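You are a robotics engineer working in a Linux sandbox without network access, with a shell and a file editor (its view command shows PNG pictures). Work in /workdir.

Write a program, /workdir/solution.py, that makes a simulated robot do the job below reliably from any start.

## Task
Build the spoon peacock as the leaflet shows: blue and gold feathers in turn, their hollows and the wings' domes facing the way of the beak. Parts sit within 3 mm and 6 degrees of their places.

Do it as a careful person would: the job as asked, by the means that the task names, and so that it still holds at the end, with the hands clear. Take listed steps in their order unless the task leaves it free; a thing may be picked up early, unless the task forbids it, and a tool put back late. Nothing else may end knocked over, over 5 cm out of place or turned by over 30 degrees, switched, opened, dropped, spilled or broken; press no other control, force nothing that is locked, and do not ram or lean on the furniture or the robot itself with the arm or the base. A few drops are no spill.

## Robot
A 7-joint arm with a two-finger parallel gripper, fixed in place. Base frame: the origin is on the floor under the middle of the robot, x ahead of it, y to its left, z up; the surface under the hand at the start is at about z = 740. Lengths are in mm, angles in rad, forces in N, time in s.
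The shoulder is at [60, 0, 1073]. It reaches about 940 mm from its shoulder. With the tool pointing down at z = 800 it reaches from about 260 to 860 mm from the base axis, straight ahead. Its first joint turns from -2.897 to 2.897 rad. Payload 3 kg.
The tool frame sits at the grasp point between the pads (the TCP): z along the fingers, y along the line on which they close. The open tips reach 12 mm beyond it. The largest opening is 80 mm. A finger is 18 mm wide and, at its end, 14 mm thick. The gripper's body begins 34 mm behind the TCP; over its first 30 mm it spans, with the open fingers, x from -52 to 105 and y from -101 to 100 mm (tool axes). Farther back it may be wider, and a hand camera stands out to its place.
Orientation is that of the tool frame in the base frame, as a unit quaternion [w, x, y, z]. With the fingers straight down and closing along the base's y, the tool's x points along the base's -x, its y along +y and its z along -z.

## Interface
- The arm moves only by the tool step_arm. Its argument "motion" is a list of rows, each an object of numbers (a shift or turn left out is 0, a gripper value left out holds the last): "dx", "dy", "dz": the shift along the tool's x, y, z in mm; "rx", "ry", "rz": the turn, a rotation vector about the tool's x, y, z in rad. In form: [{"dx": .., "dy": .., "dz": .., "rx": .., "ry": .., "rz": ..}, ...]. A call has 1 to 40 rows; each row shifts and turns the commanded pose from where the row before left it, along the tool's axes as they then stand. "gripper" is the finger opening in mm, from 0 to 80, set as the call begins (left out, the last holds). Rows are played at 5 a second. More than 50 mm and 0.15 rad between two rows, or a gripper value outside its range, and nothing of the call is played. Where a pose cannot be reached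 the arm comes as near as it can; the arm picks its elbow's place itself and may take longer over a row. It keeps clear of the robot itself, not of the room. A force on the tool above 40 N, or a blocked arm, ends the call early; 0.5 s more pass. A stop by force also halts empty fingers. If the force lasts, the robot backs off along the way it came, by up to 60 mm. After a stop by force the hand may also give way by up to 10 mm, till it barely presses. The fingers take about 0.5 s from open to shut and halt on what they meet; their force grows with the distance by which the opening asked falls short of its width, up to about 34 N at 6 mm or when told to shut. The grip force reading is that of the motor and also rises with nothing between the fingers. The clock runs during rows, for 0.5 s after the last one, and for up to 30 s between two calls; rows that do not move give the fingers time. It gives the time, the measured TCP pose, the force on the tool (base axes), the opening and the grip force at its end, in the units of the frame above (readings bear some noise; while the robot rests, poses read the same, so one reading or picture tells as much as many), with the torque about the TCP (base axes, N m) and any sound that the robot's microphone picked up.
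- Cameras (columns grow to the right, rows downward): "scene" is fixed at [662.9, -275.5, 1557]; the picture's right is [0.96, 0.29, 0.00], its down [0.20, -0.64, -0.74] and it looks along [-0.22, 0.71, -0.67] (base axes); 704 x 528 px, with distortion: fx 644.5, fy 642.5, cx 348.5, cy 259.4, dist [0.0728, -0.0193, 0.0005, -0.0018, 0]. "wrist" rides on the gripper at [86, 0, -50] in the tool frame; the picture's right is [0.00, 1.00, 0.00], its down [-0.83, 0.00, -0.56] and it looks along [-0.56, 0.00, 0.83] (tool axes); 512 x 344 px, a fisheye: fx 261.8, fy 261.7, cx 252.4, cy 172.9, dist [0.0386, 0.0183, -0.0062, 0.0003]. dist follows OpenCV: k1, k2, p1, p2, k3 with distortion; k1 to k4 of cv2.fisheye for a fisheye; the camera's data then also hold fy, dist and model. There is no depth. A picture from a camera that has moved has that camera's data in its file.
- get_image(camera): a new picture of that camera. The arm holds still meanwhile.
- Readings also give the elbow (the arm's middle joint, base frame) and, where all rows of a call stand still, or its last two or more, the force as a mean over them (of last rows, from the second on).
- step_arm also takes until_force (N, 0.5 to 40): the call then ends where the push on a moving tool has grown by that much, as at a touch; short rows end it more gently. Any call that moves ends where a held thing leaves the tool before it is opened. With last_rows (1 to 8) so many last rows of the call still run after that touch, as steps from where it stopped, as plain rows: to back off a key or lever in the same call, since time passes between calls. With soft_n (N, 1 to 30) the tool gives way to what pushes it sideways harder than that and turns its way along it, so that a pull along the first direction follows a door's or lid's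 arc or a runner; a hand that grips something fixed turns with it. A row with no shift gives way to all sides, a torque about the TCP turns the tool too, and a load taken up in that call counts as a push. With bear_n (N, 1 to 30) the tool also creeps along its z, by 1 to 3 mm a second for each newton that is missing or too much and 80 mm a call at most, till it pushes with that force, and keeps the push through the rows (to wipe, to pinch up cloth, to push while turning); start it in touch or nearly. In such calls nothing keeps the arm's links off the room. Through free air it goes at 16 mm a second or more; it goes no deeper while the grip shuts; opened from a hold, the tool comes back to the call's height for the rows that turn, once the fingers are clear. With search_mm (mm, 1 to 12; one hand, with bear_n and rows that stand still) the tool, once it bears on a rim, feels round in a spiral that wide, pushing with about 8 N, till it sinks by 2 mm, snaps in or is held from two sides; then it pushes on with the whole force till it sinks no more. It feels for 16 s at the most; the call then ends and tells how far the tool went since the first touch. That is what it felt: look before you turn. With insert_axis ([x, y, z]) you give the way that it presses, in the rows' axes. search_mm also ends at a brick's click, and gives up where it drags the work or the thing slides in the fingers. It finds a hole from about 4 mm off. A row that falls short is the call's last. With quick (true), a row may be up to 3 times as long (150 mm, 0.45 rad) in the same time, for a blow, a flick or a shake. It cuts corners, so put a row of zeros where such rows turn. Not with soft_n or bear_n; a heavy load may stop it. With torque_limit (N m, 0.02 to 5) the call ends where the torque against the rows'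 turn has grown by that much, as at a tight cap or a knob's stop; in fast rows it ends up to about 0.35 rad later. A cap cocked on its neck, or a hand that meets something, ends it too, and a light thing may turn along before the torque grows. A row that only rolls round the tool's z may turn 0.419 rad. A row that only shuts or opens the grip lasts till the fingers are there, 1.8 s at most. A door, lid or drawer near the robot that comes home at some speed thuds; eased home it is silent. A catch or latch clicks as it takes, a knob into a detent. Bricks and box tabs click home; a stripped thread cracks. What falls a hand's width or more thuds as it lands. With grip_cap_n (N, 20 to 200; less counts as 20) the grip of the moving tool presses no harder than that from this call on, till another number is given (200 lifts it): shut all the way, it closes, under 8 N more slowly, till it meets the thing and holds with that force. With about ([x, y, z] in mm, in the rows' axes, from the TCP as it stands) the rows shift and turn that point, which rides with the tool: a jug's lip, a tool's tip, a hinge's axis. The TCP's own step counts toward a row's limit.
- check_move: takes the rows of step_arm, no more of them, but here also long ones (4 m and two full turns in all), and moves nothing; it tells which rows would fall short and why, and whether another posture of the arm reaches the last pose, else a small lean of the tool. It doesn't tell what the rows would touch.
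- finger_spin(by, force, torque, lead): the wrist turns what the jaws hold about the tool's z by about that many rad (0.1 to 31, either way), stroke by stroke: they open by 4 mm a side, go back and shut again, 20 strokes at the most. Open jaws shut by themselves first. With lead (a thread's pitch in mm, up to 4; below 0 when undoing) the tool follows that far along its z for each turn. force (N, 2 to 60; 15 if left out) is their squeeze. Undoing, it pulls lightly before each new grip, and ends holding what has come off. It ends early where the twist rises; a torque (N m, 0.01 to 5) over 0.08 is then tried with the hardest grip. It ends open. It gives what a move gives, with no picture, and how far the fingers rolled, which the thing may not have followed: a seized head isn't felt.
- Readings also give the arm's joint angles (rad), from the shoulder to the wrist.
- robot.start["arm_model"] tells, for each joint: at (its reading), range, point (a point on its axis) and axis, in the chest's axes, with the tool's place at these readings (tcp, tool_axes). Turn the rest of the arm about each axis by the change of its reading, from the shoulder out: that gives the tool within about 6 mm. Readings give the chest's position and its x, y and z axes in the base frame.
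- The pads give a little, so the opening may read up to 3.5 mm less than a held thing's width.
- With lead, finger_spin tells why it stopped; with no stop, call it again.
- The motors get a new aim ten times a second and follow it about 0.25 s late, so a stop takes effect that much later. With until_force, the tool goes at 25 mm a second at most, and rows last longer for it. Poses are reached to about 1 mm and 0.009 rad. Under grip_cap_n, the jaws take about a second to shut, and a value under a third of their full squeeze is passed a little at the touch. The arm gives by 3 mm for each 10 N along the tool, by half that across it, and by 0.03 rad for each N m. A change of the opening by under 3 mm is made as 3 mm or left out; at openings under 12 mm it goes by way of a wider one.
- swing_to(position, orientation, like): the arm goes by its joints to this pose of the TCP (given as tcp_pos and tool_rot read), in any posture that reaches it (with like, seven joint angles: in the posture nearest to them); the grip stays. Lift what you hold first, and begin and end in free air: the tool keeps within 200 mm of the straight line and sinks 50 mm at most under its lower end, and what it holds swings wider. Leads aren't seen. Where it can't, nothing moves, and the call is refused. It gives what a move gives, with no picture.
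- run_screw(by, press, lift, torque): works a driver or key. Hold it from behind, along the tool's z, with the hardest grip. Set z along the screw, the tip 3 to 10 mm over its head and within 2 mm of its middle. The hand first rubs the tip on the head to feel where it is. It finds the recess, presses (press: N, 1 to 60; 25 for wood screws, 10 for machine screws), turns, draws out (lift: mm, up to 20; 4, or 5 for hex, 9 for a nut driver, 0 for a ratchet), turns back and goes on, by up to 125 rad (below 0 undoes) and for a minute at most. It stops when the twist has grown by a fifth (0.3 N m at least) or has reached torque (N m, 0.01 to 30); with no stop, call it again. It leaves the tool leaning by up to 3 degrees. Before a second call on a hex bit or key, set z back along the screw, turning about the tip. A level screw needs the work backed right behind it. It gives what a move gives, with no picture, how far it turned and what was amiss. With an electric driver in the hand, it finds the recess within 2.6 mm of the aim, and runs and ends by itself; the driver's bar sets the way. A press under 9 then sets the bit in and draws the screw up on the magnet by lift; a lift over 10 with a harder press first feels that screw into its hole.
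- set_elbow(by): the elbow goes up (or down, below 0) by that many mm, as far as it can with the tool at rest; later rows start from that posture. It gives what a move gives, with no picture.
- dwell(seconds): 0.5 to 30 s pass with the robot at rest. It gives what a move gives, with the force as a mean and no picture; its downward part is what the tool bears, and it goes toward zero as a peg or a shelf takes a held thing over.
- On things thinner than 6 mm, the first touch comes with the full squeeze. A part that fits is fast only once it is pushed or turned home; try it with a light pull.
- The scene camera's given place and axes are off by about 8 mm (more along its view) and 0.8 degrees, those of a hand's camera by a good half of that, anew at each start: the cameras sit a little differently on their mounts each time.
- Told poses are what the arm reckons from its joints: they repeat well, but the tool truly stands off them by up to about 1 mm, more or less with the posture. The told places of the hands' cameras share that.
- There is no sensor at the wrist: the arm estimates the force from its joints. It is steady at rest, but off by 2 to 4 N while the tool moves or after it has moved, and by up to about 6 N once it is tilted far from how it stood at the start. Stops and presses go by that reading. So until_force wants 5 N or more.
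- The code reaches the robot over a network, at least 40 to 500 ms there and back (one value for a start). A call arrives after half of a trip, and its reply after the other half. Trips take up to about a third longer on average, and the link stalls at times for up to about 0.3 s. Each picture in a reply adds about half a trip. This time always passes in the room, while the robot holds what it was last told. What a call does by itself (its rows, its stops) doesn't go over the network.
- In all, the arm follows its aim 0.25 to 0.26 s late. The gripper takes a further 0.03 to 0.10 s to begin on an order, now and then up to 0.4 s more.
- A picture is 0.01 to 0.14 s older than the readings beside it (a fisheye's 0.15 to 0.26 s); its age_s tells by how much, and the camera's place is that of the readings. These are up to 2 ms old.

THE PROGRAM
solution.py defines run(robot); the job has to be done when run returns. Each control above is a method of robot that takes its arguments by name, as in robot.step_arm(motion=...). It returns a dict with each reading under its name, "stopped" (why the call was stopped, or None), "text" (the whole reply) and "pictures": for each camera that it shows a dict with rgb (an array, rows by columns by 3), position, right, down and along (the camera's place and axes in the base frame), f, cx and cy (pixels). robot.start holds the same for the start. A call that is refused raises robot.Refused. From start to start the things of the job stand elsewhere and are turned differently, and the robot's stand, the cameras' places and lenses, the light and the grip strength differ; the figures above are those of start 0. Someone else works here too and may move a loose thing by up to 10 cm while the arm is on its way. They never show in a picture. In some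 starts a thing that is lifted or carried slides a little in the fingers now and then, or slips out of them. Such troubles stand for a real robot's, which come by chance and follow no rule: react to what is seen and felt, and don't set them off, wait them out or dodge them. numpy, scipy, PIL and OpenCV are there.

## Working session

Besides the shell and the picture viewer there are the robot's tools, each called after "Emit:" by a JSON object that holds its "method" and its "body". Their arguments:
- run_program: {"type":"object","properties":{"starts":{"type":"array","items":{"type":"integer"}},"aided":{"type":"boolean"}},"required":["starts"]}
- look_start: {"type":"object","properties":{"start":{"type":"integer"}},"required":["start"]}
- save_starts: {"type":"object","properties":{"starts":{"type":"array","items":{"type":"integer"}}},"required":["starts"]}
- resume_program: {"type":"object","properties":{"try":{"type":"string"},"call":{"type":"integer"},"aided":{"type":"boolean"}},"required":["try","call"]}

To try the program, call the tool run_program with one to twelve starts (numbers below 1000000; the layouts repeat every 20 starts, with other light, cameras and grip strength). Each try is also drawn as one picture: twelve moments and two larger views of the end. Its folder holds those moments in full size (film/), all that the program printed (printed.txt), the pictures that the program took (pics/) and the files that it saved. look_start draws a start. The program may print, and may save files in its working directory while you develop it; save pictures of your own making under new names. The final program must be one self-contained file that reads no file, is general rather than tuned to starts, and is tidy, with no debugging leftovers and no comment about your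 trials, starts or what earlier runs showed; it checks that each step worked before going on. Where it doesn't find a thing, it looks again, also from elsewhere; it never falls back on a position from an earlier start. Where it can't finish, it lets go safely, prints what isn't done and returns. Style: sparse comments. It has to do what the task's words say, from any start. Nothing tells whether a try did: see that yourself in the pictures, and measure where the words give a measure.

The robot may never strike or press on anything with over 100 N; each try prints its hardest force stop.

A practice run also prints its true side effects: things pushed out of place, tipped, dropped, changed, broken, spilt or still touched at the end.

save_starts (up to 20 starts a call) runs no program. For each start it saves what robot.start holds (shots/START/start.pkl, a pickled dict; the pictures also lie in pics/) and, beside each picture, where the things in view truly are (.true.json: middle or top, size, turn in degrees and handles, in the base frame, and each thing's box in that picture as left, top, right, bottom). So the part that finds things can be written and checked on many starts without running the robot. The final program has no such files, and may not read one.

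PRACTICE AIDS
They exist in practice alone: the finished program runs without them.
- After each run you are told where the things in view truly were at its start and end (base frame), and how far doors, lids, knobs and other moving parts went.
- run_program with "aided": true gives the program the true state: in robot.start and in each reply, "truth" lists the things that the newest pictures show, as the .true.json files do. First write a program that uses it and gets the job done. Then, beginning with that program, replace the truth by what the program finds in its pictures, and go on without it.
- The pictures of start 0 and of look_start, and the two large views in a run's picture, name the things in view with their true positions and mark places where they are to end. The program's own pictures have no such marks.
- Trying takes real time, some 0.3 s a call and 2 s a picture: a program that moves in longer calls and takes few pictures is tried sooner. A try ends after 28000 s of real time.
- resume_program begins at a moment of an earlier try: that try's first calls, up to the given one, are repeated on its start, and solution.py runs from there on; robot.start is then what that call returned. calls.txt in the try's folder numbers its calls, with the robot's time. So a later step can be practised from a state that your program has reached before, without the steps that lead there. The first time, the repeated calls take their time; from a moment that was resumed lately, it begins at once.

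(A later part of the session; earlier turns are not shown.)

```bash
cd /workdir && cat src/f_parts.py src/g_job.py
```

```text
# ---------------------------------------------------------------- the kit

X, Y = EYE[:2, :3]

# How parts lie when they do not stand in a place.
RESTS = {
    "fan": [rx(-90)], "feather": [rx(-90), rx(90)], "tube": [rx(-90), EYE], "wing": [rx(-90), rx(90)], "crest": [rx(-90)],
    "neck": [ry(87.5) @ rz(-4.6), ry(-87.5) @ rz(4.6)],
    "body": [ry(80) @ rz(16), ry(-80) @ rz(-16), ry(68) @ rz(-35), ry(-68) @ rz(35), rx(-48), rx(48), rx(-125), rx(185)],
}

# Where lying parts can be pinched: the point, the closing line, the width and how far the fingers may pass the point.
PINCHES = {
    "fan": [((0, 0, -18), X, 14.6, 6)],
    "feather": [((0, 0, 74), X, 6, 4), ((0, 0, 109), X, 28.4, 6)],
    "tube": [((0, 0, 27), X, 11.7, 5)],
    "body": [((0, -21.9, 65), X, 12.6, 5), ((0, -21.9, 65), Y, 6.9, 5), ((0, 0, 36.2), X, 46.5, 10)],
    "wing": [((0, 0, 49), X, 36.6, 6), ((0, 0, 12), X, 8, 4)],
    "neck": [((0, -4, 99), Y, 6.9, 5), ((0, 0, 10), Y, 2, 4), ((0, 4.3, 57), Y, 3.6, 4)],
    "crest": [((0, 0, 46), X, 27, 4), ((0, 0, 19), X, 8, 4)],
}


class Place:
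    """Where a part goes in along its -z: how deep, how far past home to aim, how far it is left to drop."""

    def __init__(self, owner, local, depth, push=1, drop=0):
        self.owner, self.local, self.depth, self.push, self.drop = owner, local, depth, push, drop

    @property
    def pose(self):
        return self.local if self.owner is None else self.owner.pose @ self.local

    def turned(self, angle):
        return Place(self.owner, self.local @ rz(angle), self.depth, self.push, self.drop)


class Grip:
    """The tool's pose on a part, the part's width there and the opening to come with."""

    def __init__(self, pose, width, opening, cost=0.0, thin=False):
        self.pose, self.width, self.opening, self.cost, self.thin = pose, width, opening, cost, thin


def make_grips(kind):
    def fanned(point, yaws, leans, width, opening, liked=0, tilt=0):
        return [Grip(shift(*point) @ rx(tilt) @ hand((0, 0, 0), yaw, lean), width, opening, abs(lean - liked) / 40)
                for yaw in yaws for lean in leans]

    return {
        "plinth": fanned((0, -16, 68), (90, -90), (0,), 30, 50),
        "fan": fanned((0, 0, 38), (0, 180), (0, -15, 15, -30, -45, -58), 7.6, 24),
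        "feather": fanned((0, 2.65, 116), (0, 180), (0, -15, 15, -30), 6.7, 26, tilt=1.7),
        "tube": fanned((0, 0, 33), (-90, -70, -110, -50, -130), (20, 10, 30), 11.4, 24, 20),
        "body": fanned((0, -21.9, 66), (-90,), (15, 25, 5), 12.5, 26, 15),
        "wing": fanned((0, -1, 60), (-90,), (30, 40), 34.6, 41, 30) + fanned((0, -1, 62.5), (-90,), (22,), 34, 41, 30)
        + fanned((0, -3.7, 60), (0, 180), (0,), 8.5, 24),
        "neck": fanned((0, -4, 100), (-90,), (30, 20, 40), 12.5, 26, 30)
        + fanned((0, -4, 100), (-90, 90), (0,), 12.5, 26, 30),
        "crest": fanned((0, 0, 31), (0, 180), (0, -15, 15), 2.4, 16),
    }[kind]


class Part(Thing):
    """A part of the peacock. While it stands in a place, rest is how it was last known to sit there."""

    def __init__(self, name, shapes, home, seat, lean):
        self.kind = name.split()[-1]
        super().__init__(name, shapes[self.kind])
        self.home, self.seat, self.grips = home, seat, make_grips(self.kind)
        self.tip = np.array([0, 0, self.shape.corners[:, 2].min()])
        self.pivot = shift(*self.tip) @ shift(z=8)
        self.play = {"fan": 0.25, "tube": 0.4, "body": 0.7}.get(self.kind, 1.7)
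        self.place = self.rest = self.goal = self.down = None
        self.unsure = self.fallen = False
        if home:
            self.stand(home, rx(lean))

    def stand(self, place, lean=EYE):
        self.place, self.parent = place, place.owner
        self.local = self.rest = place.local @ self.pivot @ lean @ inv(self.pivot)
        self.grips = make_grips(self.kind)

    def lie(self, room):
        """Notes that the part lies loose, and works out the grips that its bed allows."""
        self.rest_on(None)
        self.place, self.grips = None, make_grips(self.kind)
        for rank, (point, axis, width, depth) in enumerate(PINCHES[self.kind]):
            point, closing = apply(self.pose, point), self.pose[:3, :3] @ axis
            if abs(closing[2]) > 0.6:
                continue
            down = unit(closing * closing[2] - (0, 0, 1))
            beside = point + np.outer(np.linspace(-1, 1, 9), closing) * (width / 2 + 20)
            ground = room.ground(beside)
            room_below = (beside[:, 2] - np.where(ground < point[2], ground, room.table)).min() / -down[2] - 1
            corner = frame(np.c_[np.cross(closing, down), closing, down], point + down * min(depth, room_below))
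            for flip, lean in itertools.product((0, 180), (0, 25, 38, 46)):
                pose = corner @ rz(flip) @ ry(lean) @ shift(9.5 * np.sign(lean), 0, -12)
                x, y, z = apply(inv(pose) @ self.pose, self.shape.points).T
                y = y[(np.abs(x) < 9.5) & (z < 13.5)]
                if len(y) and width - 3 < np.ptp(y) < width + 1:
                    pose, opening = pose @ shift(y=(y.min() + y.max()) / 2), min(width + 13, 79)
                    if room.clearance([pose], opening, apply(self.pose, self.shape.skin))[0] > 0.3:
                        self.grips.append(Grip(inv(self.pose) @ pose, np.ptp(y), opening, rank / 2, room_below < 2))

    def offset(self, place):
        """Where the part is, as a twist from its home in that place."""
        return untwist(inv(place.pose @ self.pivot) @ self.pose @ self.pivot)


def make_parts(shapes, block, rack, plinth):
    """The parts in the leaflet's order."""
    def part(name, home, seat, lean=0.0):
        parts.append(Part(name, shapes, home, seat, lean))
        return parts[-1]

    parts = []
    fan = part("fan", Place(block, shift(45, 70, 50), 28, 1, 17), Place(plinth, shift(0, 38, 68), 28, 12))
    for colour, y, slots in (("gold", -40, zip((-50, 0, 50), (-36, 0, 36))),
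                             ("blue", 40, zip((-75, -25, 25, 75), (-54, -18, 18, 54)))):
        for x, angle in slots:
            part(f"{colour} feather", Place(rack, shift(x, y, 4), 16), Place(fan, ry(angle) @ shift(z=34), 20), -3.15)
    for x, side in ((20, -1), (70, 1)):
        part("tube", Place(block, shift(x, 5, 20), 7), Place(plinth, shift(12 * side, -16, 28), 52, 0, 36))
    body = part("body", Place(block, shift(-65, 50, 20), 10), Place(plinth, shift(0, -16, 62), 18, 3))
    for x, side in ((-20, 1), (-75, -1)):
        part("wing", Place(block, shift(x, -70, 4), 16),
             Place(body, shift(28.3 * side, 12.1, 62.5) @ ry(45 * side) @ shift(z=-17), 17), 2.5)
    neck = part("neck", None, Place(body, shift(0, -21.9, 53), 17, 3))
    part("crest", Place(block, shift(30, -70, 4), 16), Place(neck, shift(0, -4, 87), 15, 2), 1.5)
    return parts


# ---------------------------------------------------------------- the job

TABLE = 740.0


class Job:
    def __init__(self, robot):
        shapes = make_shapes()
        self.room = Room(TABLE)
        self.arm = Arm(robot, self.room)
        self.eye = Eye(robot, self.arm, self.room)
        self.block, self.rack, self.plinth, self.leaflet = (
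            Thing(name, shapes[name]) for name in ("block", "rack", "plinth", "leaflet"))
        self.parts = make_parts(shapes, self.block, self.rack, self.plinth)
        self.neck = self.parts[-2]
        self.stale, self.surveys, self.random = True, 0, np.random.default_rng(0)
        slots = [(self.block, 80, -70)] + [(p.place.owner, *p.place.local[:2, 3]) for p in self.parts
                                          if p.kind in ("feather", "wing", "crest")]
        self.slots = [Place(owner, shift(x, y, 4) @ rz(angle), 16, 1, 4) for owner, x, y in slots for angle in (0, 180)]
        camera = robot.start["pictures"]["scene"]
        ahead = camera["position"] + camera["along"] * (TABLE - camera["position"][2]) / camera["along"][2]
        self.finder = Finder(self.eye, 620 * unit(ahead[:2]))

    def group(self, thing):
        return [thing] + [p for p in self.parts if p is not thing and p.rides(thing)]

    def slack(self, thing, scale=1.0):
        if thing is self.leaflet:
            return np.multiply((8, 3, 1, 0.5, 0.2, 1.2), scale), EYE
        if thing.parent is self.arm:
            return np.multiply((0.6, 0.5, 0.6, 1.2, 0.6, 0.7), scale), inv(thing.local)
        if isinstance(thing, Part) and thing.place:
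            return np.multiply((0.25, 0.25, 0.3) + (thing.play,) * 3, scale), thing.pivot
        if isinstance(thing, Part):
            pivot = shift(*apply(thing.pose, thing.shape.middle)) @ rz(bearing(thing.pose[:, 2]))
            return np.multiply((1.5, 1.5, 0.2, 1.5, 0.25, 1.5), scale), inv(thing.pose) @ pivot
        return level(2 * scale, scale, 0.3)

    # ------------------------------------------------------------ looking

    def usable(self, poses, gap=25, spare=0.15):
        """Which of the poses the arm reaches with room to spare."""
        poses = np.array(poses)
        q, room = self.arm.chain.postures(poses)
        cloud, balls = self.room.cloud(self.arm.carried()), self.arm.chain.balls(q)
        return (room > spare) & (self.room.clearance(poses, self.arm.opening, cloud, balls, self.arm.load()) > gap)

    def view(self, point, distance, yaw, lean):
        """The tool's pose for a look at the point; at yaw 0 the camera is on the robot's side."""
        tool = hand((0, 0, 0), bearing(point) + 180 + yaw, lean)
        camera = tool @ self.eye.mount
        return shift(*(point - camera[:3, 3] - distance * camera[:3, 2])) @ tool

    def look_at(self, point, distance, angles, gap=25):
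        pictures = []
        for yaw, lean in angles:
            poses = [self.view(point, distance + more, yaw * share, lean + back)
                     for share in (1, 0.5) for more in (0, 40, 80, 140) for back in (0, 15, 30)]
            for pose in itertools.compress(poses, self.usable(poses, gap)):
                self.arm.travel(pose)
                pictures.append(self.eye.look())
                break
        return pictures

    def sweep(self, rings):
        arm, pictures = self.arm, []
        arm.go(raised(arm.aim, max(0, TABLE + 400 - arm.aim[2, 3])))
        way = np.sign(bearing(self.finder.centre) - bearing(arm.aim[:2, 3])) or 1
        for reach, lean, angles in rings:
            for angle in angles:
                arm.travel(rz(bearing(self.finder.centre) + way * angle) @ hand((reach, 0, TABLE + 400), 180, lean))
                pictures.append(self.eye.look())
            way = -way
        return pictures

    def choose(self, pictures, thing, candidates, scale=3):
        """Takes the candidate pose whose edges show best."""
        group, results = self.group(thing), []
        self.room.things += group
        for merit, thing.pose in candidates:
            if merit > 0.7 * candidates[0][0]:
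                self.eye.fit(pictures, {thing: self.slack(thing, scale)})
                results.append((merit + np.mean([self.eye.score(pictures, [t]) for t in group]), thing.pose))
        thing.pose = max(results, key=lambda result: result[0])[1]

    def survey(self):
        """Finds the boards and the leaflet."""
        self.surveys += 1
        aside = (0, 8, -8)[self.surveys % 3 - 1]
        rings = (520, -24, np.add((-45, -15, 15, 45), aside)), (700, -10, np.add((-32, 0, 32), aside))
        pictures, known = self.sweep(rings), self.room.things[:]
        self.room.things[:] = self.arm.carried()
        boards = [self.block, self.rack, self.plinth]
        for k, board in enumerate(boards):
            self.choose(pictures, board, self.finder.boards(pictures, board))
            self.eye.fit(pictures, {b: self.slack(b, 3) for b in boards[:k + 1]}, False, self.eye.doubt, 5)
        self.choose(pictures, self.leaflet, self.finder.sheet(pictures), 2)
        if known:
            self.room.things[:] = [t for t in self.room.things if t in known or not isinstance(t, Part)]
        return pictures

    def calibrate(self):
        """Finds how the camera sits on the hand, from close looks at the block and the plinth."""
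        pictures, slacks = [], {}
        for board in (self.block, self.plinth):
            pictures += self.look_at(apply(board.pose, (0, 0, 45)), 215, ((-60, 0), (0, -30), (80, 0), (0, 10)))
            slacks[board] = self.slack(board, 2)
        self.eye.fit(pictures, slacks, False, 1.0, 10)
        slacks.update({p: self.slack(p) for p in self.parts if p.parent is self.block})
        if min(self.eye.fit(pictures, slacks, False, 1.0)[:2]) < 0.5:
            raise Moved("the boards are not where they seemed to be")
        self.eye.doubt = 0.0

    def refit(self, pictures, thing, scale=1.0, slacks=()):
        """Fits a thing, and what bears it, where it was last seen."""
        stack = thing.stack()
        for part in stack[1:]:
            part.local = part.rest
        scores = self.eye.fit(pictures, {**{t: self.slack(t, scale) for t in stack}, **dict(slacks)})
        if scores[0] < (0.25 if isinstance(stack[0], Part) else 0.4):
            raise Moved(f"the {stack[0].name} is not where it was")
        return scores[len(stack) - 1]

    def study(self, thing):
        """Measures a standing thing and what it stands on, from two sides. Returns how well it showed."""
        middle = apply(thing.pose, (thing.shape.corners.min(0) + thing.shape.corners.max(0)) / 2)
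        pictures = self.look_at(middle, 185, ((-40, 0), (40, 10)))
        if thing.parent is None:
            return self.refit(pictures, thing, 1.5)
        places = [thing.place]
        if thing.fallen and thing.kind in ("feather", "wing"):
            edge_on = (bearing(thing.pose[:, 0]) - bearing(middle) + 90) % 180 - 90
            pictures += self.look_at(middle, 160, ((edge_on, 0), (edge_on - 180 * np.sign(edge_on), 0)))
            places.append(thing.place.turned(180))
        spread, pivot = self.slack(thing, 1.3)
        spread[2], results = 2, []
        for place, height in itertools.product(places, np.arange(0, thing.place.depth, 7)):
            thing.stand(place, shift(z=height))
            score = self.refit(pictures, thing, 1, {thing: (spread, pivot)})
            results.append((score - 0.06 * np.sign(height), place, thing.local))
        score, thing.place, thing.rest = max(results, key=lambda result: result[0])
        thing.local = thing.rest
        return score

    def find_standing(self, part):
        """Looks whether the part stands in a place over which it was last seen."""
        last = part.pose
        for place in [part.seat] + self.perches(part):
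            offset = part.offset(place)
            if np.hypot(*offset[:2]) < 25 and offset[2] < place.depth + 100 and np.linalg.norm(offset[3:]) < 40:
                part.stand(place)
                self.room.things.append(part)
                if self.study(part) > 0.4:
                    return True
                self.room.things.remove(part)
                part.parent, part.local, part.place = None, last, None
        return False

    def find_lying(self, part, spot):
        """The best match for the part in close looks at a spot: its merit and pose."""
        spot = np.r_[spot[:2], self.room.ground(spot[None])]
        pictures = self.look_at(spot, 200, ((0, -30), (65, -5), (-65, -5)))
        found, results = self.finder.strays(pictures, part, RESTS[part.kind], spot, 70, 1.5), [(0.0, part.pose)]
        for merit, pose in found[:8]:
            if merit > 0.6 * found[0][0]:
                part.pose = self.room.settled(part.shape, pose, 36)
                self.eye.fit(pictures, {part: self.slack(part, 3)})
                part.pose = rest = self.room.settled(part.shape, part.pose, 12)
                spread, pivot = self.slack(part)
                score = self.eye.fit(pictures, {part: (spread + (0, 0, 1, 1, 1, 0), pivot)})[0]
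                above = (apply(part.pose, part.shape.middle) - apply(rest, part.shape.middle))[2]
                results.append((score + merit / 2 - np.clip(max(0.025 * above, -0.06 * above), 0, 0.15), part.pose))
        return max(results, key=lambda result: result[0])

    def spots(self, part, pictures):
        """Spots that are worth a closer look: around where the part was last seen, or anywhere in the pictures."""
        def marked(pictures, centre, reach):
            spots = []
            for _, pose in self.finder.strays(pictures, part, RESTS[part.kind][:2], centre, reach, 2.5):
                spot = apply(pose, part.shape.middle)
                if all(np.linalg.norm(spot - other) > 50 for other in spots):
                    spots.append(spot)
            return spots

        last = apply(part.pose, part.shape.middle)
        if TABLE < last[2] < TABLE + 60:
            yield last
        if pictures:
            yield from self.finder.specks(pictures) if part is self.neck else []
            yield from marked(pictures, np.r_[self.finder.centre, 0], 600)[:6]
        else:
            last[2] = TABLE
            yield from marked(self.look_at(last, 330, ((0, -30), (65, -10), (-65, -10))), last, 260)[:3]

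    def find(self, part, pictures):
        if self.find_standing(part):
            return
        last, results = part.pose, [(0.0, EYE)]
        for spot in self.spots(part, pictures):
            results.append(self.find_lying(part, spot))
            part.pose = last
            if results[-1][0] > 0.75:
                break
        merit, pose = max(results, key=lambda result: result[0])
        if merit < 0.55:
            raise Moved(f"the {part.name} was not found")
        part.pose, part.fallen = pose, True
        part.lie(self.room)
        self.room.things.append(part)

    def take_stock(self):
        """Finds whatever is not known to be where it was."""
        pictures = []
        if self.stale or self.plinth not in self.room.things:
            pictures = self.survey()
            if self.eye.doubt:
                self.calibrate()
            self.stale = False
        for part in self.parts:
            if part not in self.room.things:
                self.find(part, pictures)
```

```bash
cd /workdir && cat src/h_plan.py src/i_handle.py
```

```text
    # ------------------------------------------------------------ planning

    def rate(self, thing, pose, lift, grips):
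        """How well each grip suits the thing at this pose, from which it leaves by lift; 0 if not at all."""
        goals = np.array([[pose @ g.pose, pose @ g.pose @ shift(z=-45), shift(*lift) @ pose @ g.pose] for g in grips])
        cloud = self.room.cloud(self.group(thing))
        cloud = cloud[np.linalg.norm(cloud - pose[:3, 3], axis=1) < 480]
        merits = np.zeros(len(grips))
        gaps = [self.room.clearance(poses, g.opening, cloud).min() for poses, g in zip(goals, grips)]
        clear = np.flatnonzero(np.array(gaps) > 0.3)
        if len(clear):
            q, room = self.arm.chain.postures(goals[clear].reshape(-1, 4, 4))
            balls = self.arm.chain.balls(q[::3])
            whole = np.ptp(q[:, 6].reshape(-1, 3), axis=1) < 1.5
            for k, spare, arm in zip(clear, room.reshape(-1, 3).min(1) * whole, balls):
                if spare > 0.08 and self.room.clearance(goals[k, :1], grips[k].opening, cloud, arm[None])[0] > 0.3:
                    merits[k] = min(spare / 0.5, 1) * (0.5 + min(gaps[k] / 16, 0.5)) / (1 + 0.5 * grips[k].cost)
        return merits

    def rate_at(self, part, place=None):
        pose = part.pose if place is None else place.pose @ shift(z=place.drop)
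        steep = np.array([grip.pose[2, 2] < 0.1 for grip in part.grips]) | (place is None or not place.depth)
        place = place or part.place
        lift = pose[:3, 2] * (place.depth + 10) if place and place.depth else (0, 0, 25)
        merits = np.zeros(len(steep))
        if steep.any():
            merits[steep] = self.rate(part, pose, lift, list(itertools.compress(part.grips, steep)))
        return merits

    def free_spots(self, skip, reach):
        """Points among the things on the table that have nothing within reach."""
        corners = [apply(t.pose, t.shape.corners) for t in (self.block, self.rack, self.plinth)]
        corners.append(apply(self.leaflet.pose, [(-210, 0, 0), (210, 0, 0)]))
        planes = ConvexHull(np.vstack(corners)[:, :2]).equations
        spots = np.mgrid[-400:401:20, -500:501:20].reshape(2, -1).T + self.plinth.pose[:2, 3]
        gaps = cKDTree(self.room.cloud(skip)[:, :2]).query(spots)[0]
        return spots[((spots @ planes[:, :2].T + planes[:, 2]).max(1) < -20) & (gaps > reach)]

    def plan(self, part, failures=0):
        """The grip and the next place for a part: its seat, else a perch or a bed from which it gets there."""
        held = self.arm.held is part
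        here = np.eye(len(part.grips))[-1] if held else self.rate_at(part)
        here *= self.random.uniform(0.4, 1, len(here)) ** min(failures, 3)
        onward = self.rate_at(part, part.seat)

        def option(merits, place):
            tried = held and np.allclose(place.local, part.goal.local)
            return here * merits * (0.001 if tried and failures % 4 == 3 else 1) + 1e-6 * here * tried, place

        options = [option(onward, part.seat)]
        for places in (self.perches, self.beds):
            if max(merits.max() for merits, _ in options) < 0.08 * here.max():
                stages = [(self.rate_at(part, place), place) for place in places(part)]
                stages = [(merits * 0.7 * np.sqrt((merits * onward).max()), place) for merits, place in stages]
                onward = np.max([merits for merits, _ in stages] + [onward], axis=0)
                options += [option(*stage) for stage in stages]
        merits, place = max(options, key=lambda option: option[0].max())
        if not merits.any():
            raise Trouble(f"no grip suits the {part.name}")
        return part.grips[merits.argmax()], place

    def perches(self, part):
        """Free places in the holders where the part can stand."""
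        if part.kind in ("fan", "tube", "body"):
            return [part.home.turned(angle) for angle in range(0, 360, 45 if part.kind == "tube" else 180)]
        taken = [p.pose[:3, 3] for p in self.parts if p is not part]
        return [slot for slot in self.slots if np.linalg.norm(taken - slot.pose[:3, 3], axis=1).min() > 15]

    def beds(self, part):
        """Places on the boards and the table where the part could lie as it does now."""
        if part.place:
            return []
        spots = self.free_spots([part], 35)
        spots = spots[np.argsort(np.abs(np.linalg.norm(spots, axis=1) - 560))]
        chosen = [self.rack.pose[:2, 3], apply(self.block.pose, (0, -33, 0))[:2], apply(self.block.pose, (-15, 35, 0))[:2]]
        for spot in spots:
            if len(chosen) < 10 and np.linalg.norm(chosen - spot, axis=1).min() > 55:
                chosen.append(spot)
        rest = max(RESTS[part.kind], key=lambda rest: rest[2, :3] @ part.pose[2, :3])
        points = apply(rest, part.shape.skin)
        rest = shift(*-(points.min(0) + points.max(0))[:2] / 2, 3 - points[:, 2].min()) @ rest
        cloud, places = cKDTree(self.room.cloud([part])), []
        for spot, angle in itertools.product(chosen, np.arange(0, 360, 45) + bearing(self.block.pose[:, 0])):
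            pose = shift(*spot, self.room.ground(np.array([[*spot, 0]]))[0]) @ rz(angle) @ rest
            points = apply(pose, part.shape.skin)
            if np.ptp(self.room.ground(points)) == 0 and cloud.query(points + (0, 0, 10))[0].min() > 10:
                places.append(Place(None, pose, 0))
        return places

    def foresee(self, part, margin=0):
        """Ratings of the part's grips where it waits and at its seat, once the parts before it are in.

        The first also hold if the plinth should creep nearer by the margin.
        """
        earlier = self.parts[:self.parts.index(part)]
        states = [(thing, thing.parent, thing.local) for thing in earlier + [self.plinth]]
        for other in earlier:
            other.parent, other.local = other.seat.owner, other.seat.local
        here, there = self.rate_at(part), self.rate_at(part, part.seat)
        self.plinth.pose = shift(*margin * unit((part.pose - self.plinth.pose)[:2, 3])) @ self.plinth.pose
        here = np.minimum(here, self.rate_at(part))
        for thing, parent, local in states:
            thing.parent, thing.local = parent, local
        return here, there

    def suits(self, part, least, margin):
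        here, there = self.foresee(part, margin)
        if part.place:
            return (here * there).max() > least or min(here.max(), there.max()) > 2 * least
        return there.max() > least and self.rate_at(part).any()

    def order_feathers(self):
        """Those nearest the plinth go first, and the seats that would overhang the rack are filled last."""
        toward = unit((self.rack.pose - self.plinth.pose)[:3, 3])
        for run in (slice(1, 4), slice(4, 8)):
            seats = sorted((p.seat for p in self.parts[run]),
                           key=lambda seat: 3 * abs(seat.local[0, 2]) + 0.5 * self.plinth.pose[:3, :3] @ seat.local[:3, 2] @ toward)
            self.parts[run] = sorted(self.parts[run], key=lambda p: np.linalg.norm((p.pose - self.plinth.pose)[:2, 3]))
            for part, seat in zip(self.parts[run], seats):
                part.seat = seat

    def plinth_way(self, goal):
        """A grip and poses that take the plinth to the goal, just above the table."""
        plinth, start = self.plinth, self.plinth.pose
        cloud = self.room.cloud([plinth])
        low = cloud[(cloud[:, 2] < TABLE + 45) & (np.linalg.norm(cloud - start[:3, 3], axis=1) < 450)]
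        ends = shift(*(goal - start)[:3, 3]) @ start, shift(*(start - goal)[:3, 3]) @ goal
        for via in (goal,) + ends:
            way = [start] + line(start, via, 8, 4) + line(via, goal, 8, 4)
            gaps = [np.linalg.norm(np.maximum(np.abs(apply(inv(pose), low)[:, :2]) - (70, 55), 0), axis=1).min()
                    for pose in way]
            if min(gaps) < min(6, gaps[0] - 0.3) or gaps[-1] < 10:
                continue
            for grip in make_grips("plinth"):
                poses = np.array(way[::3] + [goal]) @ grip.pose
                q, room = self.arm.chain.postures(poses)
                if (room.min() > 0.15 and np.abs(np.diff(q[:, 6])).max() < 1
                        and self.room.clearance(poses, grip.opening, cloud).min() > 5):
                    return grip, way

    def plinth_plan(self):
        """A grip and a way to where the plinth faces the robot with room for the hand; None if it is there."""
        plinth, start = self.plinth, self.plinth.pose
        options = [(0.0, start)] if unit(start[:2, 1]) @ unit(start[:2, 3]) > 0.8 else []
        for spot, angle in itertools.product([start[:2, 3], *self.free_spots([plinth], 66)], (-8, 8, -24, 24)):
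            reach = np.linalg.norm(spot)
            cost = np.linalg.norm(spot - start[:2, 3]) + abs(angle + 3) + 2 * max(0, abs(reach - 620) - 70)
            options.append((cost, shift(*spot, start[2, 3]) @ rz(bearing(spot) - 90 + angle)))
        options = [goal for _, goal in sorted(options, key=lambda option: option[0])[:160]]
        checks = self.parts[::-1]
        for demands, goal in itertools.product(((0.22, 25), (0.1, 15), (0.03, 6)), options):
            way = None if goal is start else self.plinth_way(goal)
            if way or goal is start:
                plinth.pose = goal
                self.order_feathers()
                hindrance = next((part for part in checks if not self.suits(part, *demands)), None)
                plinth.pose = start
                if hindrance is None:
                    return way
                checks.sort(key=lambda part: part is not hindrance)
        raise Trouble("there is no room for the peacock")

    def access(self, part):
        """How well a lying part can be gripped when its turn comes, by its best few grips."""
        return np.sort(self.foresee(part, 20)[0])[-4:].mean()

    def parking(self, part):
        """A grip, and a bed where the part can still be reached when its turn comes."""
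        start, here, options = part.pose, self.rate_at(part), []
        for bed in self.beds(part):
            merits = here * self.rate_at(part, bed)
            if merits.any():
                part.pose = raised(bed.pose, -3)
                options.append((merits * (self.access(part) ** 2 + 0.02 * self.rate_at(part).mean()), bed))
                part.pose = start
        merits, bed = max(options, key=lambda option: option[0].max(), default=(here * 0, None))
        if not merits.any():
            raise Trouble(f"there is no place to lay the {part.name} aside")
        return part.grips[merits.argmax()], bed

    # ------------------------------------------------------------ handling

    def righted(self, thing, grip):
        """The pose that the jaws give a part with play: it keeps only its turn about their line."""
        if not isinstance(thing, Part) or not thing.place:
            return thing.pose
        offset, closing = thing.offset(thing.place), grip.pose[:3, 1]
        offset[3:] = closing * (closing @ offset[3:])
        return thing.place.pose @ thing.pivot @ twist(offset) @ inv(thing.pivot)

    def take(self, thing, grip):
        """Looks from above, looks again from close, and closes the fingers on the thing."""
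        arm = self.arm

        def before(distance):
            return self.righted(thing, grip) @ grip.pose @ shift(z=-distance)

        top = max(apply(t.pose, t.shape.corners)[:, 2].max() for t in self.group(thing.stack()[0]))
        if abs(arm.opening - grip.opening) > 2.5:
            arm.grip(grip.opening)
        above = [raised(before(30), max(15, top + 35 - before(30)[2, 3])), raised(before(30), 15), before(45)]
        arm.travel(next(itertools.compress(above, self.usable(above, 8, 0.05)), above[-1]))
        pictures = [self.eye.look()]
        self.refit(pictures, thing)
        if arm.go(before(30), step=15, until_force=10):
            pictures.append(self.eye.look())
            self.refit(pictures, thing)
            if arm.creep([before(distance) for distance in (10, 0)], tolerance=0.7):
                if grip.thin:
                    arm.go(raised(arm.aim, -2.2))
                thing.pose = self.righted(thing, grip)
                if arm.seize(thing, grip.width):
                    thing.local = twist(untwist(thing.local @ grip.pose) * (1, 0, 1, 0, 1, 0)) @ inv(grip.pose)
                    return
                arm.grip(grip.opening)
        arm.go(arm.aim @ shift(z=-40), step=15)
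        if isinstance(thing, Part):
            self.room.things.remove(thing)
        raise Moved(f"the fingers did not get hold of the {thing.name}")

    def pick(self, part, grip):
        """Takes the part and draws it out of its place; lets go again if the holder does not stay behind."""
        arm, place = self.arm, part.place
        self.take(part, grip)
        start, part.place, part.unsure = arm.aim, None, place is None
        part.grips.append(Grip(inv(part.local), grip.width, grip.opening))
        part.down = -arm.pose[2, :3]
        arm.go(shift(*(place.pose[:3, 2] * (place.depth + 8) if place else (0, 0, 25))) @ start, step=4)
        try:
            if place:
                self.refit([self.eye.look()], place.owner)
        except Moved:
            arm.go(start, step=4, until_force=10)
            self.let_go(part, place)
            raise

    def let_go(self, part, place):
        self.arm.go(self.arm.pose)
        self.arm.release(part.grips[-1].opening, place.owner)
        if place.depth:
            part.stand(place)
        else:
            part.pose = self.room.settled(part.shape, part.pose, 10)
            part.lie(self.room)
        self.arm.go(self.arm.aim @ shift(z=-45), step=15)

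    def lay(self, part, place):
        goal = place.pose @ inv(part.local)
        self.arm.travel(raised(goal, 25))
        self.arm.go(raised(goal, -2), step=5, until_force=8)
        self.let_go(part, place)
        self.room.things.remove(part)

    def fit_held(self, picture, part, handicap):
        """Fits the part in the fingers, also as if it had slid downward. Returns how far its tip is from where it was."""
        start, results = part.local, []
        down = unit((part.down - self.arm.pose[2, :3]) * (1, 0, 1))
        for slide in (0, 2, 6, 10, 14, 18):
            part.local = shift(*down * slide) @ start
            spread = (0.7, 0.9, 2.5, 2, 3 if part.kind == "body" else 0.9, 0.9) if slide else (0.5, 0.5, 0.5, 1.2, 0.6, 0.7)
            pivot = inv(part.local) @ ry(np.degrees(np.arctan2(down[0], down[2])))
            score = self.eye.fit([picture], {part: (spread, pivot)})[0]
            results.append((score - handicap * np.sign(slide), part.local))
        part.local = max(results, key=lambda result: result[0])[1]
        return np.linalg.norm(apply(part.local, part.tip) - apply(start, part.tip))

    def inspect(self, part):
        """Measures how the part sits in the fingers, with the white leaflet behind it where that is in reach."""
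        arm, sheet = self.arm, self.leaflet.pose
        tip = apply(part.local, part.tip)
        options = []
        for x, height, lean, distance in itertools.product((-130, -60, 0, 60, 130), (70, 130), range(0, 61, 15), (60, 110, 170)):
            tool = sheet @ hand((0, 0, 0), -90, lean)
            sight = tool[:3, :3] @ unit(tip - self.eye.mount[:3, 3])
            spot = apply(sheet, (x, height / np.tan(np.radians(60)), height))
            tool = shift(*(spot - distance * sight - apply(tool, tip))) @ tool
            if sight[2] < -0.15:
                options.append((distance + abs(x) / 3 + np.linalg.norm((tool - arm.pose)[:3, 3]) / 4, tool))
        poses = [tool for _, tool in sorted(options, key=lambda option: option[0])]
        steps = [shift(*sheet[:3, :3] @ step) for step in ((0, 0, 0), (13, 0, 17), (-13, 0, 32))]
        poses = itertools.compress(poses, self.usable(poses, 26))
        pose = next((pose for pose in poses if self.usable(steps @ pose, 15).all()), None)
        if pose is not None:
            arm.travel(pose)
        pictures = [self.eye.look()]
        for step in steps[1:] * (pose is not None):
            arm.go(step @ pose)
            pictures.append(self.eye.look())
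        # The print moves from picture to picture and the part does not, so the brightest of them wipes the print out.
        blank = Picture({**pictures[0].lens, "rgb": np.max([p.rgb for p in pictures], axis=0)}, arm.pose, arm.opening)
        if self.fit_held(blank, part, 0.02) > 3:
            self.eye.fit([blank], {part: self.slack(part)})
        part.grips[-1].pose, arm.width = inv(part.local), arm.opening

    def insert(self, part, place, failures):
        """Brings the part over its place by eye and pushes it in.

        The camera is poor at telling how far off the part's tip is, so misses are followed by tries along its sight.
        """
        arm, measured = self.arm, part.local
        sight = unit(apply(measured, part.tip) - self.eye.mount[:3, 3])
        sight /= max(0.4, np.linalg.norm(np.cross(sight, measured[:3, 2])))

        def over(height):
            return place.pose @ shift(z=height) @ inv(part.local)

        arm.travel(over(place.depth + 28))
        pictures = [self.eye.look()]
        self.refit(pictures, place.owner)
        slid = abs(arm.opening - arm.width) > 0.35 or not part.unsure and self.fit_held(pictures[0], part, 0.05) > 4
        part.local, part.unsure = measured, True
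        if slid:
            raise Trouble(f"the {part.name} seems to have slid in the fingers")
        if arm.go(over(place.depth + 11), until_force=10):
            self.refit(pictures + [self.eye.look()], place.owner)
            for offset in ((0,), (0, 1.3, -1.3), (2.5, -2.5, 0.6), (-0.6, 3.8, -3.8))[failures and 1 + (failures - 1) % 3]:
                part.local = shift(*offset * sight) @ measured
                way = [over(place.depth + gap) for gap in (5.5, 1.5)]
                if arm.creep(way, apply(part.local, part.tip)) and self.push(part, place):
                    return self.let_go(part, place)
                self.withdraw(part, place)
        else:
            self.withdraw(part, place)
        part.local = measured
        raise Trouble(f"the {part.name} did not go in")

    def push(self, part, place):
        """Pushes the held part in by stages, and watches whether the place gives way. Returns whether it is in."""
        arm, height = self.arm, part.offset(place)[2]
        for stage in range(3):
            goal, step = (place.depth - 6, 1.5) if height > place.depth - 2.5 else (place.drop - place.push, 3)
            arm.go(shift(*place.pose[:3, 2] * (goal - height)) @ arm.aim, step=step, until_force=10 + 1.5 * place.push)
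            try:
                self.refit([self.eye.look()], place.owner, 1.5)
            except Moved:
                self.withdraw(part, place)
                raise
            height = part.offset(place)[2]
            if not place.drop + 1.5 < height < place.depth - 2.5:
                break
        return height < place.drop + 2.5

    def withdraw(self, part, place):
        rise = max(10, place.depth + 14 - part.offset(place)[2])
        self.arm.go(shift(*place.pose[:3, 2] * rise) @ self.arm.aim, step=6)

    def press(self, part):
        """Takes a part that stands too high in its seat and pushes it home."""
        grip = part.grips[(self.rate_at(part) * self.rate_at(part, part.seat)).argmax()]
        self.take(part, grip)
        part.grips.append(grip)
        self.push(part, Place(part.seat.owner, part.seat.local, part.seat.depth + 20, part.seat.push + 1))
        self.let_go(part, part.seat)

    def set_plinth(self):
        arm, plinth = self.arm, self.plinth
        for _ in range(3):
            plan = self.plinth_plan()
            if plan is None:
                return self.study(plinth)
            grip, way = plan
            self.take(plinth, grip)
            poses = [raised(pose, 7) @ grip.pose for pose in way]
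            arm.go(poses[0], step=3)
            there = arm.play(poses[::2] + poses[-1:] * 2)
            arm.go(raised(arm.aim, -7), step=2)
            arm.release(grip.opening, None)
            plinth.pose = shift(*plinth.pose[:2, 3], way[0][2, 3]) @ rz(bearing(plinth.pose[:, 0]))
            arm.go(raised(arm.aim, 50))
            self.study(plinth)
            if there:
                return
        raise Trouble("the plinth could not be turned")

    # ------------------------------------------------------------ the steps

    def park(self, part):
        """Lays a loose part aside if the tail would grow over it."""
        if self.arm.held is None and self.access(part) < 0.3:
            grip, part.goal = self.parking(part)
            self.pick(part, grip)
        if self.arm.held is part:
            self.lay(part, part.goal)

    def seated(self, part):
        return part in self.room.things and part.place is part.seat and part.offset(part.seat)[2] < 2

    def advance(self, part, failures):
        """Takes the part one place further."""
        if part.place is part.seat:
            self.press(part)
        else:
            if self.arm.held is not part:
                grip, part.goal = self.plan(part, failures)
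                self.pick(part, grip)
                failures = 0
            if part.goal.depth and part.unsure:
                self.inspect(part)
            if part.goal.depth and part.unsure or failures:
                part.goal = self.plan(part, failures)[1]
            if not part.goal.depth:
                return self.lay(part, part.goal)
            self.insert(part, part.goal, failures)
        if self.study(part) < 0.3:
            self.room.things.remove(part)
            raise Trouble(f"the {part.name} is not where it was put")

    def attempt(self, step, *arguments):
        """Runs a step once everything has been found; returns whether it worked."""
        try:
            self.take_stock()
            step(*arguments)
            return True
        except Trouble as trouble:
            print(trouble)
            self.stale |= isinstance(trouble, Moved)
            return False

    def build(self):
        if not any(self.attempt(self.set_plinth) for _ in range(6)):
            return
        for count in range(8):
            if count < 3 or self.arm.held:
                self.attempt(self.park, self.neck)
        for part in self.parts:
            failures = 0
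            for _ in range(20):
                if not self.seated(part):
                    held = self.arm.held
                    worked = self.attempt(self.advance, part, failures)
                    failures = 0 if worked else 1 if self.arm.held is not held else failures + 1
            if not self.seated(part):
                return
```

```bash
cd /workdir && cat dev/dbg.py dev/run1.py dev/lg.py dev/show.py dev/shots.py dev/sim.py dev/ed.py build.py dev/all.sh; ls runs | tail -30
```

```text
import pickle, time, traceback, zlib
np.set_printoptions(precision=1,suppress=True,linewidth=220)
def rig(robot):
    j=Job(robot); a=j.arm; log=open('log.txt','w'); out=open('shots.pkl','wb'); st=dict(n=0,calls=0,truth=[],t0=time.time())
    pickle.dump(robot.start,out)
    def say(*x): print(f"{a.reading['time']:6.1f} c{st['calls']}",*x,file=log,flush=True)
    j.say=say; j.st=st
    for name in ('step_arm','get_image','set_elbow','dwell','swing_to'):
        def mk(f,name):
            def g(**k):
                r=f(**k); st['calls']+=1
                if r.get('truth'): st['truth']=r['truth']
                if name=='step_arm':
                    odd=[l for l in r['text'].split('\n') if 'sound' in l or 'heard' in l or 'out of reach' in l]
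                    if r['stopped'] or odd: say('   !',r['stopped'],str(odd)[:200],'F',r['force'],'open',r['opening'])
                return r
            return g
        setattr(robot,name,mk(getattr(robot,name),name))
    look=j.eye.look
    def look2():
        p=look(); p.n=st['n']; st['n']+=1
        pickle.dump(dict(data=p.lens,tool=p.tool,opening=p.opening,truth=st['truth'],mount=j.eye.mount,read={k:v for k,v in a.reading.items() if k!='pictures'},calls=st['calls'],
            things=[(t.name,t.pose,t.rides(a)) for t in j.room.things]),out); out.flush(); return p
    j.eye.look=look2
    fit=j.eye.fit
    def fit2(pictures,slacks,*x,**k):
        b={t:t.local for t in slacks}; r=fit(pictures,slacks,*x,**k)
        if len(pictures)<5 and not st.get('mute'): say('   fit',[getattr(p,'n','c') for p in pictures],*[f'{t.name} {s:.2f} {untwist(inv(b[t])@t.local)}' for t,s in zip(slacks,r)])
        return r
    j.eye.fit=fit2
    refit=j.refit
    def refit2(P,t,*x,**k):
        r=refit(P,t,*x,**k)
        if a.held is not None and len(P)==1 and isinstance(a.held,Part) and t is a.held.seat.owner: say('     at',a.held.offset(a.held.seat),'F',a.held.seat.pose[:3,:3].T@a.force)
        return r
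    j.refit=refit2
    def truth(t):
        c=apply(t.pose,(t.shape.corners.min(0)+t.shape.corners.max(0))/2); T=[x for x in st['truth'] if t.name in x['name']]
        if not T: return ''
        x=min(T,key=lambda x:np.linalg.norm(c-x['centre'])); return f"truth {apply(inv(j.plinth.pose),x['centre'])} off {t.pose[:3,:3].T@(x['centre']-c)} tilt {x['tilt']} vs {np.degrees(np.arccos(t.pose[2,2].clip(-1,1))):.1f}"
    j.truth=truth
    def wrap(o,name,after=None):
        f=getattr(o,name)
        def g(*x,**k):
            say(name,*[getattr(v,'name','') for v in x]); r=f(*x,**k)
            if after: after(r,*x)
            return r
        setattr(o,name,g)
    def state(p): return dict(parts=[(q.name,getattr(q.parent,'name',None),q.local) for q in j.parts])
    wrap(j,'survey'); wrap(j,'calibrate'); wrap(j,'find',lambda r,t,*x:say('  ',untwist(t.pose),truth(t)))
    wrap(j,'lay'); wrap(j,'press'); wrap(j,'withdraw')
    wrap(j,'set_plinth',lambda r:say('  ',untwist(j.plinth.pose)))
    wrap(j,'plan',lambda r,p,*x:say('   grip',p.grips.index(r[0]),'to',getattr(r[1].owner,'name',None),untwist(r[1].local)))
    wrap(j,'take',lambda r,t,g:say('   open',a.opening,'err',untwist(t.local@g.pose),'q',np.array(a.reading['joint angles']),'F',a.force))
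    wrap(j,'inspect',lambda r,p:say('  ',truth(p),'open',a.opening,'vs grip',untwist(p.local@st['grip'].pose)))
    creep=a.creep
    def creep2(goals,point=(0,0,0),**k):
        go=a.go; tr=[]
        def go2(g,**kk):
            r=go(g,**kk); G=goals[min(len(tr),len(goals)-1)]; tr.append(G[:3,:3].T@(apply(G,point)-apply(a.pose,point))); return r
        a.go=go2
        try: r=creep(goals,point,**k)
        finally: del a.go
        say('   creep',*tr); return r
    a.creep=creep2
    def muted(name):
        f=getattr(j,name)
        def g(*x):
            st['mute']=1
            try: r=f(*x)
            finally: st['mute']=0
            say('   ',name,np.round(r,2)); return r
        setattr(j,name,g)
    muted('study'); muted('fit_held')
    fl=j.find_lying
    def fl2(p,spot):
        st['mute']=1; n=st['n']
        try: r=fl(p,spot)
        finally: st['mute']=0
        keep=p.pose; p.pose=r[1]; say('   lying',n,spot,round(r[0],2),r[1][2,:3],truth(p)); p.pose=keep; return r
    j.find_lying=fl2
    travel=a.travel
    def travel2(goal):
        try: travel(goal)
        except Trouble as e:
            pickle.dump(dict(goal=goal,aim=a.aim,read={k:v for k,v in a.reading.items() if k!='pictures'},mount=j.eye.mount,things=[(t.name,t.pose,t.rides(a)) for t in j.room.things]),open(f"route{st['calls']}.pkl",'wb')); raise
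        e=untwist(inv(a.aim)@a.pose)
        if np.linalg.norm(e[:3])>1.2: say('   drift',e)
    a.travel=travel2
    attempt=j.attempt
    def attempt2(step,*x):
        def step2(*x):
            try: step(*x)
            except Trouble as e: say('TROUBLE',type(e).__name__,e,[f.name for f in traceback.extract_tb(e.__traceback__) if f.name not in('g','step2')],a.pose[:3,3]); raise
        return attempt(step2,*x)
    j.attempt=attempt2
    take=j.take
    def take2(t,g): st['grip']=g; return take(t,g)
    j.take=take2
    wrap(j,'insert',lambda r,p,pl,m:say('  ',untwist(inv(pl.pose)@p.pose),'q',np.array(a.reading['joint angles']),'F',a.force))
    wrap(j,'study',lambda r,t:say('  ',t.offset(t.place) if getattr(t,'place',None) else '',truth(t)))
    return j
def guarded(j,f):
    try: f()
    except Exception as e:
        j.say(traceback.format_exc()); print(traceback.format_exc()[-350:])
    print('seated',sum(j.seated(p) for p in j.parts),'real',round(time.time()-j.st['t0']),'pictures',j.st['n'])
def run(robot):
    j=rig(robot); a=j.arm; find=j.find; miss={}
    def find2(part,pictures):
        try: find(part,pictures)
        except Trouble as e:
            j.say('NOT FOUND',part.name,e,[x for x in j.st['truth'] if part.name in x['name']])
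            miss[part]=miss.get(part,0)+1
            if miss[part]<2: raise
            if part.kind in ('fan','body','neck'): raise ValueError('lost')
            part.stand(part.seat); j.room.things.append(part); raise Trouble('skipped')
    j.find=find2
    guarded(j,j.build)
import sys,re,glob
# lg.py run t0 t1 [regex to keep]
L=open(glob.glob(f'/workdir/runs/{sys.argv[1]}*')[0]+'/log.txt').read().split('\n'); t0,t1=float(sys.argv[2]),float(sys.argv[3])
keep=sys.argv[4] if len(sys.argv)>4 else r'TROUBLE|  at |  ! |truth|take |open |grip |NOT F|fit_held|drag|lay |press|survey'
last=''
for l in L:
    m=re.match(r'\s*([\d.]+) c(\d+) (.*)',l)
    if not m or not t0<=float(m[1])<=t1 or not re.search(keep,l): continue
    s=re.sub(r'\s+',' ',m[3]).replace('[ ','[').replace(' ]',']'); s=re.sub(r'-0\.(?=[ \]])','0',s); s=re.sub(r'\.(?=[ \]])','',s)
    s=re.sub(r'stopped in row (\d+): the force on the tool changed.*got \[\]',r'force row \1',s); s=re.sub(r' q \[.*?\]','',s)
    if s!=last: print(round(float(m[1])),s[:190])
    last=s
from shots import *
r=Run(sys.argv[1]); ims=[]
for k in map(int,sys.argv[2:]):
    r.scene(k); ims.append(label(draw(r.eye,r.pic(k),r.room.things,1),k))
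sheet(ims,3,'../v/a.png')
from fake import *
import glob
class Run:
    def __init__(s,n):
        d=glob.glob(f'/workdir/runs/{n}*')[0]; f=open(d+'/shots.pkl','rb'); s.start=pickle.load(f); s.shots=[]
        while True:
            try: s.shots.append(pickle.load(f))
            except EOFError: break
        s.room,s.arm,s.eye=setup(s.start)
    def pic(s,k):
        p=s.shots[k]; P=Picture(p['data'],p['tool'],p['opening']); P.n=k; return P
    def scene(s,k):
        p=s.shots[k]; s.arm.reading=p['read']; s.eye.mount=p['mount']; s.room.things[:]=[]
        for n,P,held in p['things']:
            t=Thing(n,S[n.split()[-1]],None,P)
            if held: t.rest_on(s.arm); s.held=t
            s.room.things.append(t)
    def get(s,n,at=None):
        at=s.arm.pose[:3,3] if at is None else at
        return min([t for t in s.room.things if n in t.name],key=lambda t:np.linalg.norm(apply(t.pose,t.shape.corners.mean(0))-at))
def crop(eye,p,things,centre,half=45,k=4,gain=1.3):
    im=draw(eye,p,things,k,gain); u,v=(p.project(apply(inv(p.tool@eye.mount),centre))*k).astype(int)
    im=cv2.copyMakeBorder(im,*[half*k*2]*4,cv2.BORDER_CONSTANT); u+=half*k*2; v+=half*k*2
    return im[v-half*k:v+half*k,u-half*k:u+half*k]
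def comp(r,k,n=3):
    d=dict(r.shots[k]['data']); d['rgb']=np.max([r.shots[k+i]['data']['rgb'] for i in range(n)],axis=0); return Picture(d,r.shots[k]['tool'],r.shots[k]['opening'])
def restore(r,k):
    """Job with the things as they were believed to be at picture k."""
    rb=R(); rb.start=r.start; j=Job(rb); p=r.shots[k]; j.arm.reading=p['read']; j.arm.aim=j.arm.pose; j.eye.mount=p['mount']; j.eye.doubt=0
    pool=[j.block,j.rack,j.plinth,j.leaflet]+list(j.parts)
    for n,P,held in p['things']:
        t=next(t for t in pool if t.name==n); pool.remove(t); t.parent=None; t.local=P; j.room.things.append(t)
        if held: t.rest_on(j.arm); j.arm.held=t
    for t in j.parts:
        if t.parent is None and t.place is not None and t in j.room.things:
            for pl in [q.seat for q in j.parts if q.kind==t.kind]+j.slots+[t.place]:
                if np.linalg.norm((pl.pose-t.pose)[:3,3])<5 and pl.pose[:3,0]@t.pose[:3,0]>0: t.place=pl; t.rest_on(pl.owner); t.rest=t.local; break
    return j
"""Offline kinematic stand-in: perfect eye, min-norm arm."""
from t9 import *
import traceback, collections
class Fake:
    def __init__(s):
        s.start=start; s.chain=Chain(start); s.q=np.array(start['joint angles']); s.open=80.; s.t=0.; s.width=0; s.calls=0
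        s.cmd=s.chain.forward(s.q[None])[0][0]; s.short=0; s.gap=(99,''); s.job=None
    def read(s,text=''):
        P=s.cmd; x,y,z,w=Rotation.from_matrix(P[:3,:3]).as_quat()
        return {'time':s.t,'tcp_pos':P[:3,3].tolist(),'tool_rot':[w,x,y,z],'force':[0,0,0],'opening':s.open,'joint angles':s.q.tolist(),'stopped':None,'text':text}
    def step_arm(s,motion,gripper=None,until_force=None):
        s.calls+=1; s.t+=0.8+0.2*len(motion); assert 1<=len(motion)<=40
        if gripper is not None: assert 0<=gripper<=80; s.open=max(gripper,s.width if gripper==0 else 0)
        a=s.job.arm; cloud=s.job.room.cloud(a.carried()); load=a.load()
        for r in motion:
            d=np.array([r[k] for k in ('dx','dy','dz')]); w=np.array([r[k] for k in ('rx','ry','rz')])
            assert np.linalg.norm(d)<=50 and np.linalg.norm(w)<=0.15,(d,w)
            goal=s.cmd@shift(*d)@turn(w); L=line(s.cmd,goal,10,3); q=s.chain.follow(s.q,np.array(L+[goal]*4))
            if q is None or np.linalg.norm((s.chain.forward(q[-1:])[0][0]-goal)[:3,3])>3:
                s.short+=1; s.log('SHORT',s.q); return s.read('out of reach')
            s.q,s.cmd=q[-1],goal
            if s.watch:
                g=s.job.room.clearance([goal],s.open,cloud,s.chain.balls(q[-1:]),load)[0]
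                if g<s.gap[0]: s.gap=(g,s.doing)
        return s.read()
    def set_elbow(s,by):
        s.calls+=1; s.t+=1; s.q=s.chain.solve(s.cmd[None],s.q)[0][0]; return s.read()
def make(n,verbose=False):
    w=world(n); rb=Fake(); rb.start=dict(start,**{k:v for k,v in rb.read().items()}); j=Job(rb); rb.job=j; rb.watch=False; rb.doing=''; j.rb=rb
    j.row=[]; rb.log=lambda *x:(j.row.append(x[0]),verbose and print(*x))
    j.true={}; j.looks=0
    def look(): j.looks+=1; p=R(); p.rgb=start['pictures']['wrist']['rgb']; p.lens=start['pictures']['wrist']; return p
    j.eye.look=look; j.eye.fit=lambda P,sl,*a,**k:[0.9]*len(sl)
    def survey():
        j.surveys+=1; j.sweep(((520,-24,(-45,-15,15,45)),(700,-10,(-32,0,32))))
        if j.plinth not in j.room.things:
            for t,u in zip((j.block,j.rack,j.plinth,j.leaflet),(w.block,w.rack,w.plinth,w.leaflet)): t.pose=u.pose; j.room.things+=j.group(t)
            j.neck.pose=w.neck.pose
        return []
    j.survey=survey
    def find(part,pictures):
        part.pose=j.true.pop(part,part.pose); j.look_at(apply(part.pose,part.shape.middle),200,((0,-30),(50,-10),(-50,-10))); part.lie(j.room); j.room.things.append(part)
    j.find=find
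    take=j.take
    def take2(t,g):
        rb.width=g.width-.5; rb.doing=t.name; j.row.append(t.name.split()[-1][:2]+(str(t.grips.index(g)) if hasattr(t,'grips') else '')); take(t,g)
    j.take=take2
    travel=j.arm.travel
    def travel2(g):
        rb.watch=True
        try: travel(g)
        finally: rb.watch=False
    j.arm.travel=travel2
    lg=j.let_go
    def let_go(p,pl):
        if pl is not p.seat: j.row[-1]+='>'+(pl.owner.name[0] if pl.owner else 'T')
        lg(p,pl)
    j.let_go=let_go
    attempt=j.attempt
    def attempt2(step,*x):
        def step2(*x):
            try: step(*x)
            except Trouble as e:
                j.row.append('!'+str(e)[:22]+'@'+[f.name for f in traceback.extract_tb(e.__traceback__) if f.name not in('g','step2','travel','travel2','find','__init__')][-1]+'!'); raise
        return attempt(step2,*x)
    j.attempt=attempt2
    return j
if __name__=='__main__':
    import io,contextlib
    for n in map(int,sys.argv[1:]):
        j=make(n); t0=time.time()
        with contextlib.redirect_stdout(io.StringIO()): j.build()
        P=j.plinth.pose
        print(n,'seated',sum(j.seated(p) for p in j.parts),f'r{np.hypot(*P[:2,3]):.0f} mv{np.linalg.norm((P-W[n]["plinth"])[:2,3]):.0f} t{j.rb.t:.0f} c{j.rb.calls} p{j.looks} cpu{time.time()-t0:.0f} gap {j.rb.gap[0]:.1f} {j.rb.gap[1]} |',*j.row,flush=True)
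def sub(path,a,b,n=1):
    s=open(path).read(); assert s.count(a)>=1,(path,a); s=s.replace(a,b) if n==0 else s.replace(a,b,n); open(path,'w').write(s)
def between(path,a,b,new):
    s=open(path).read(); i=s.index(a); j=s.index(b,i) if b else len(s); open(path,'w').write(s[:i]+new+s[j:])
A,B,C,D,E,F,G,H,I=['/workdir/src/'+n+'.py' for n in 'a_geometry b_shapes c_arm d_eye e_survey f_parts g_job h_plan i_handle'.split()]
import glob,sys
core=''.join(open(f).read() for f in sorted(glob.glob('/workdir/src/*.py')))
open('/workdir/dev/core.py','w').write(core)
if len(sys.argv)>1:
    extra=''.join('\n\n'+open(f).read() for f in sys.argv[1:] if f!='final')
    open('/workdir/solution.py','w').write(core+extra)
cd /workdir; python build.py; cd dev; export OMP_NUM_THREADS=1 OPENBLAS_NUM_THREADS=1
(timeout 560 python $1 0 2 4 6 8 10 12 14 16 18 >a.txt 2>&1 & timeout 560 python $1 1 3 5 7 9 11 13 15 17 19 > b.txt 2>&1; wait); cat a.txt b.txt
021_start47
021_start48
021_start49
021_start50
022_start40
022_start41
022_start42
022_start43
022_start44
022_start45
022_start46
022_start47
022_start48
022_start49
022_start50
022_start52
023_start41
023_start44
024_start40
024_start41
024_start42
024_start43
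024_start44
024_start45
024_start46
024_start47
024_start48
024_start49
024_start50
024_start52
```

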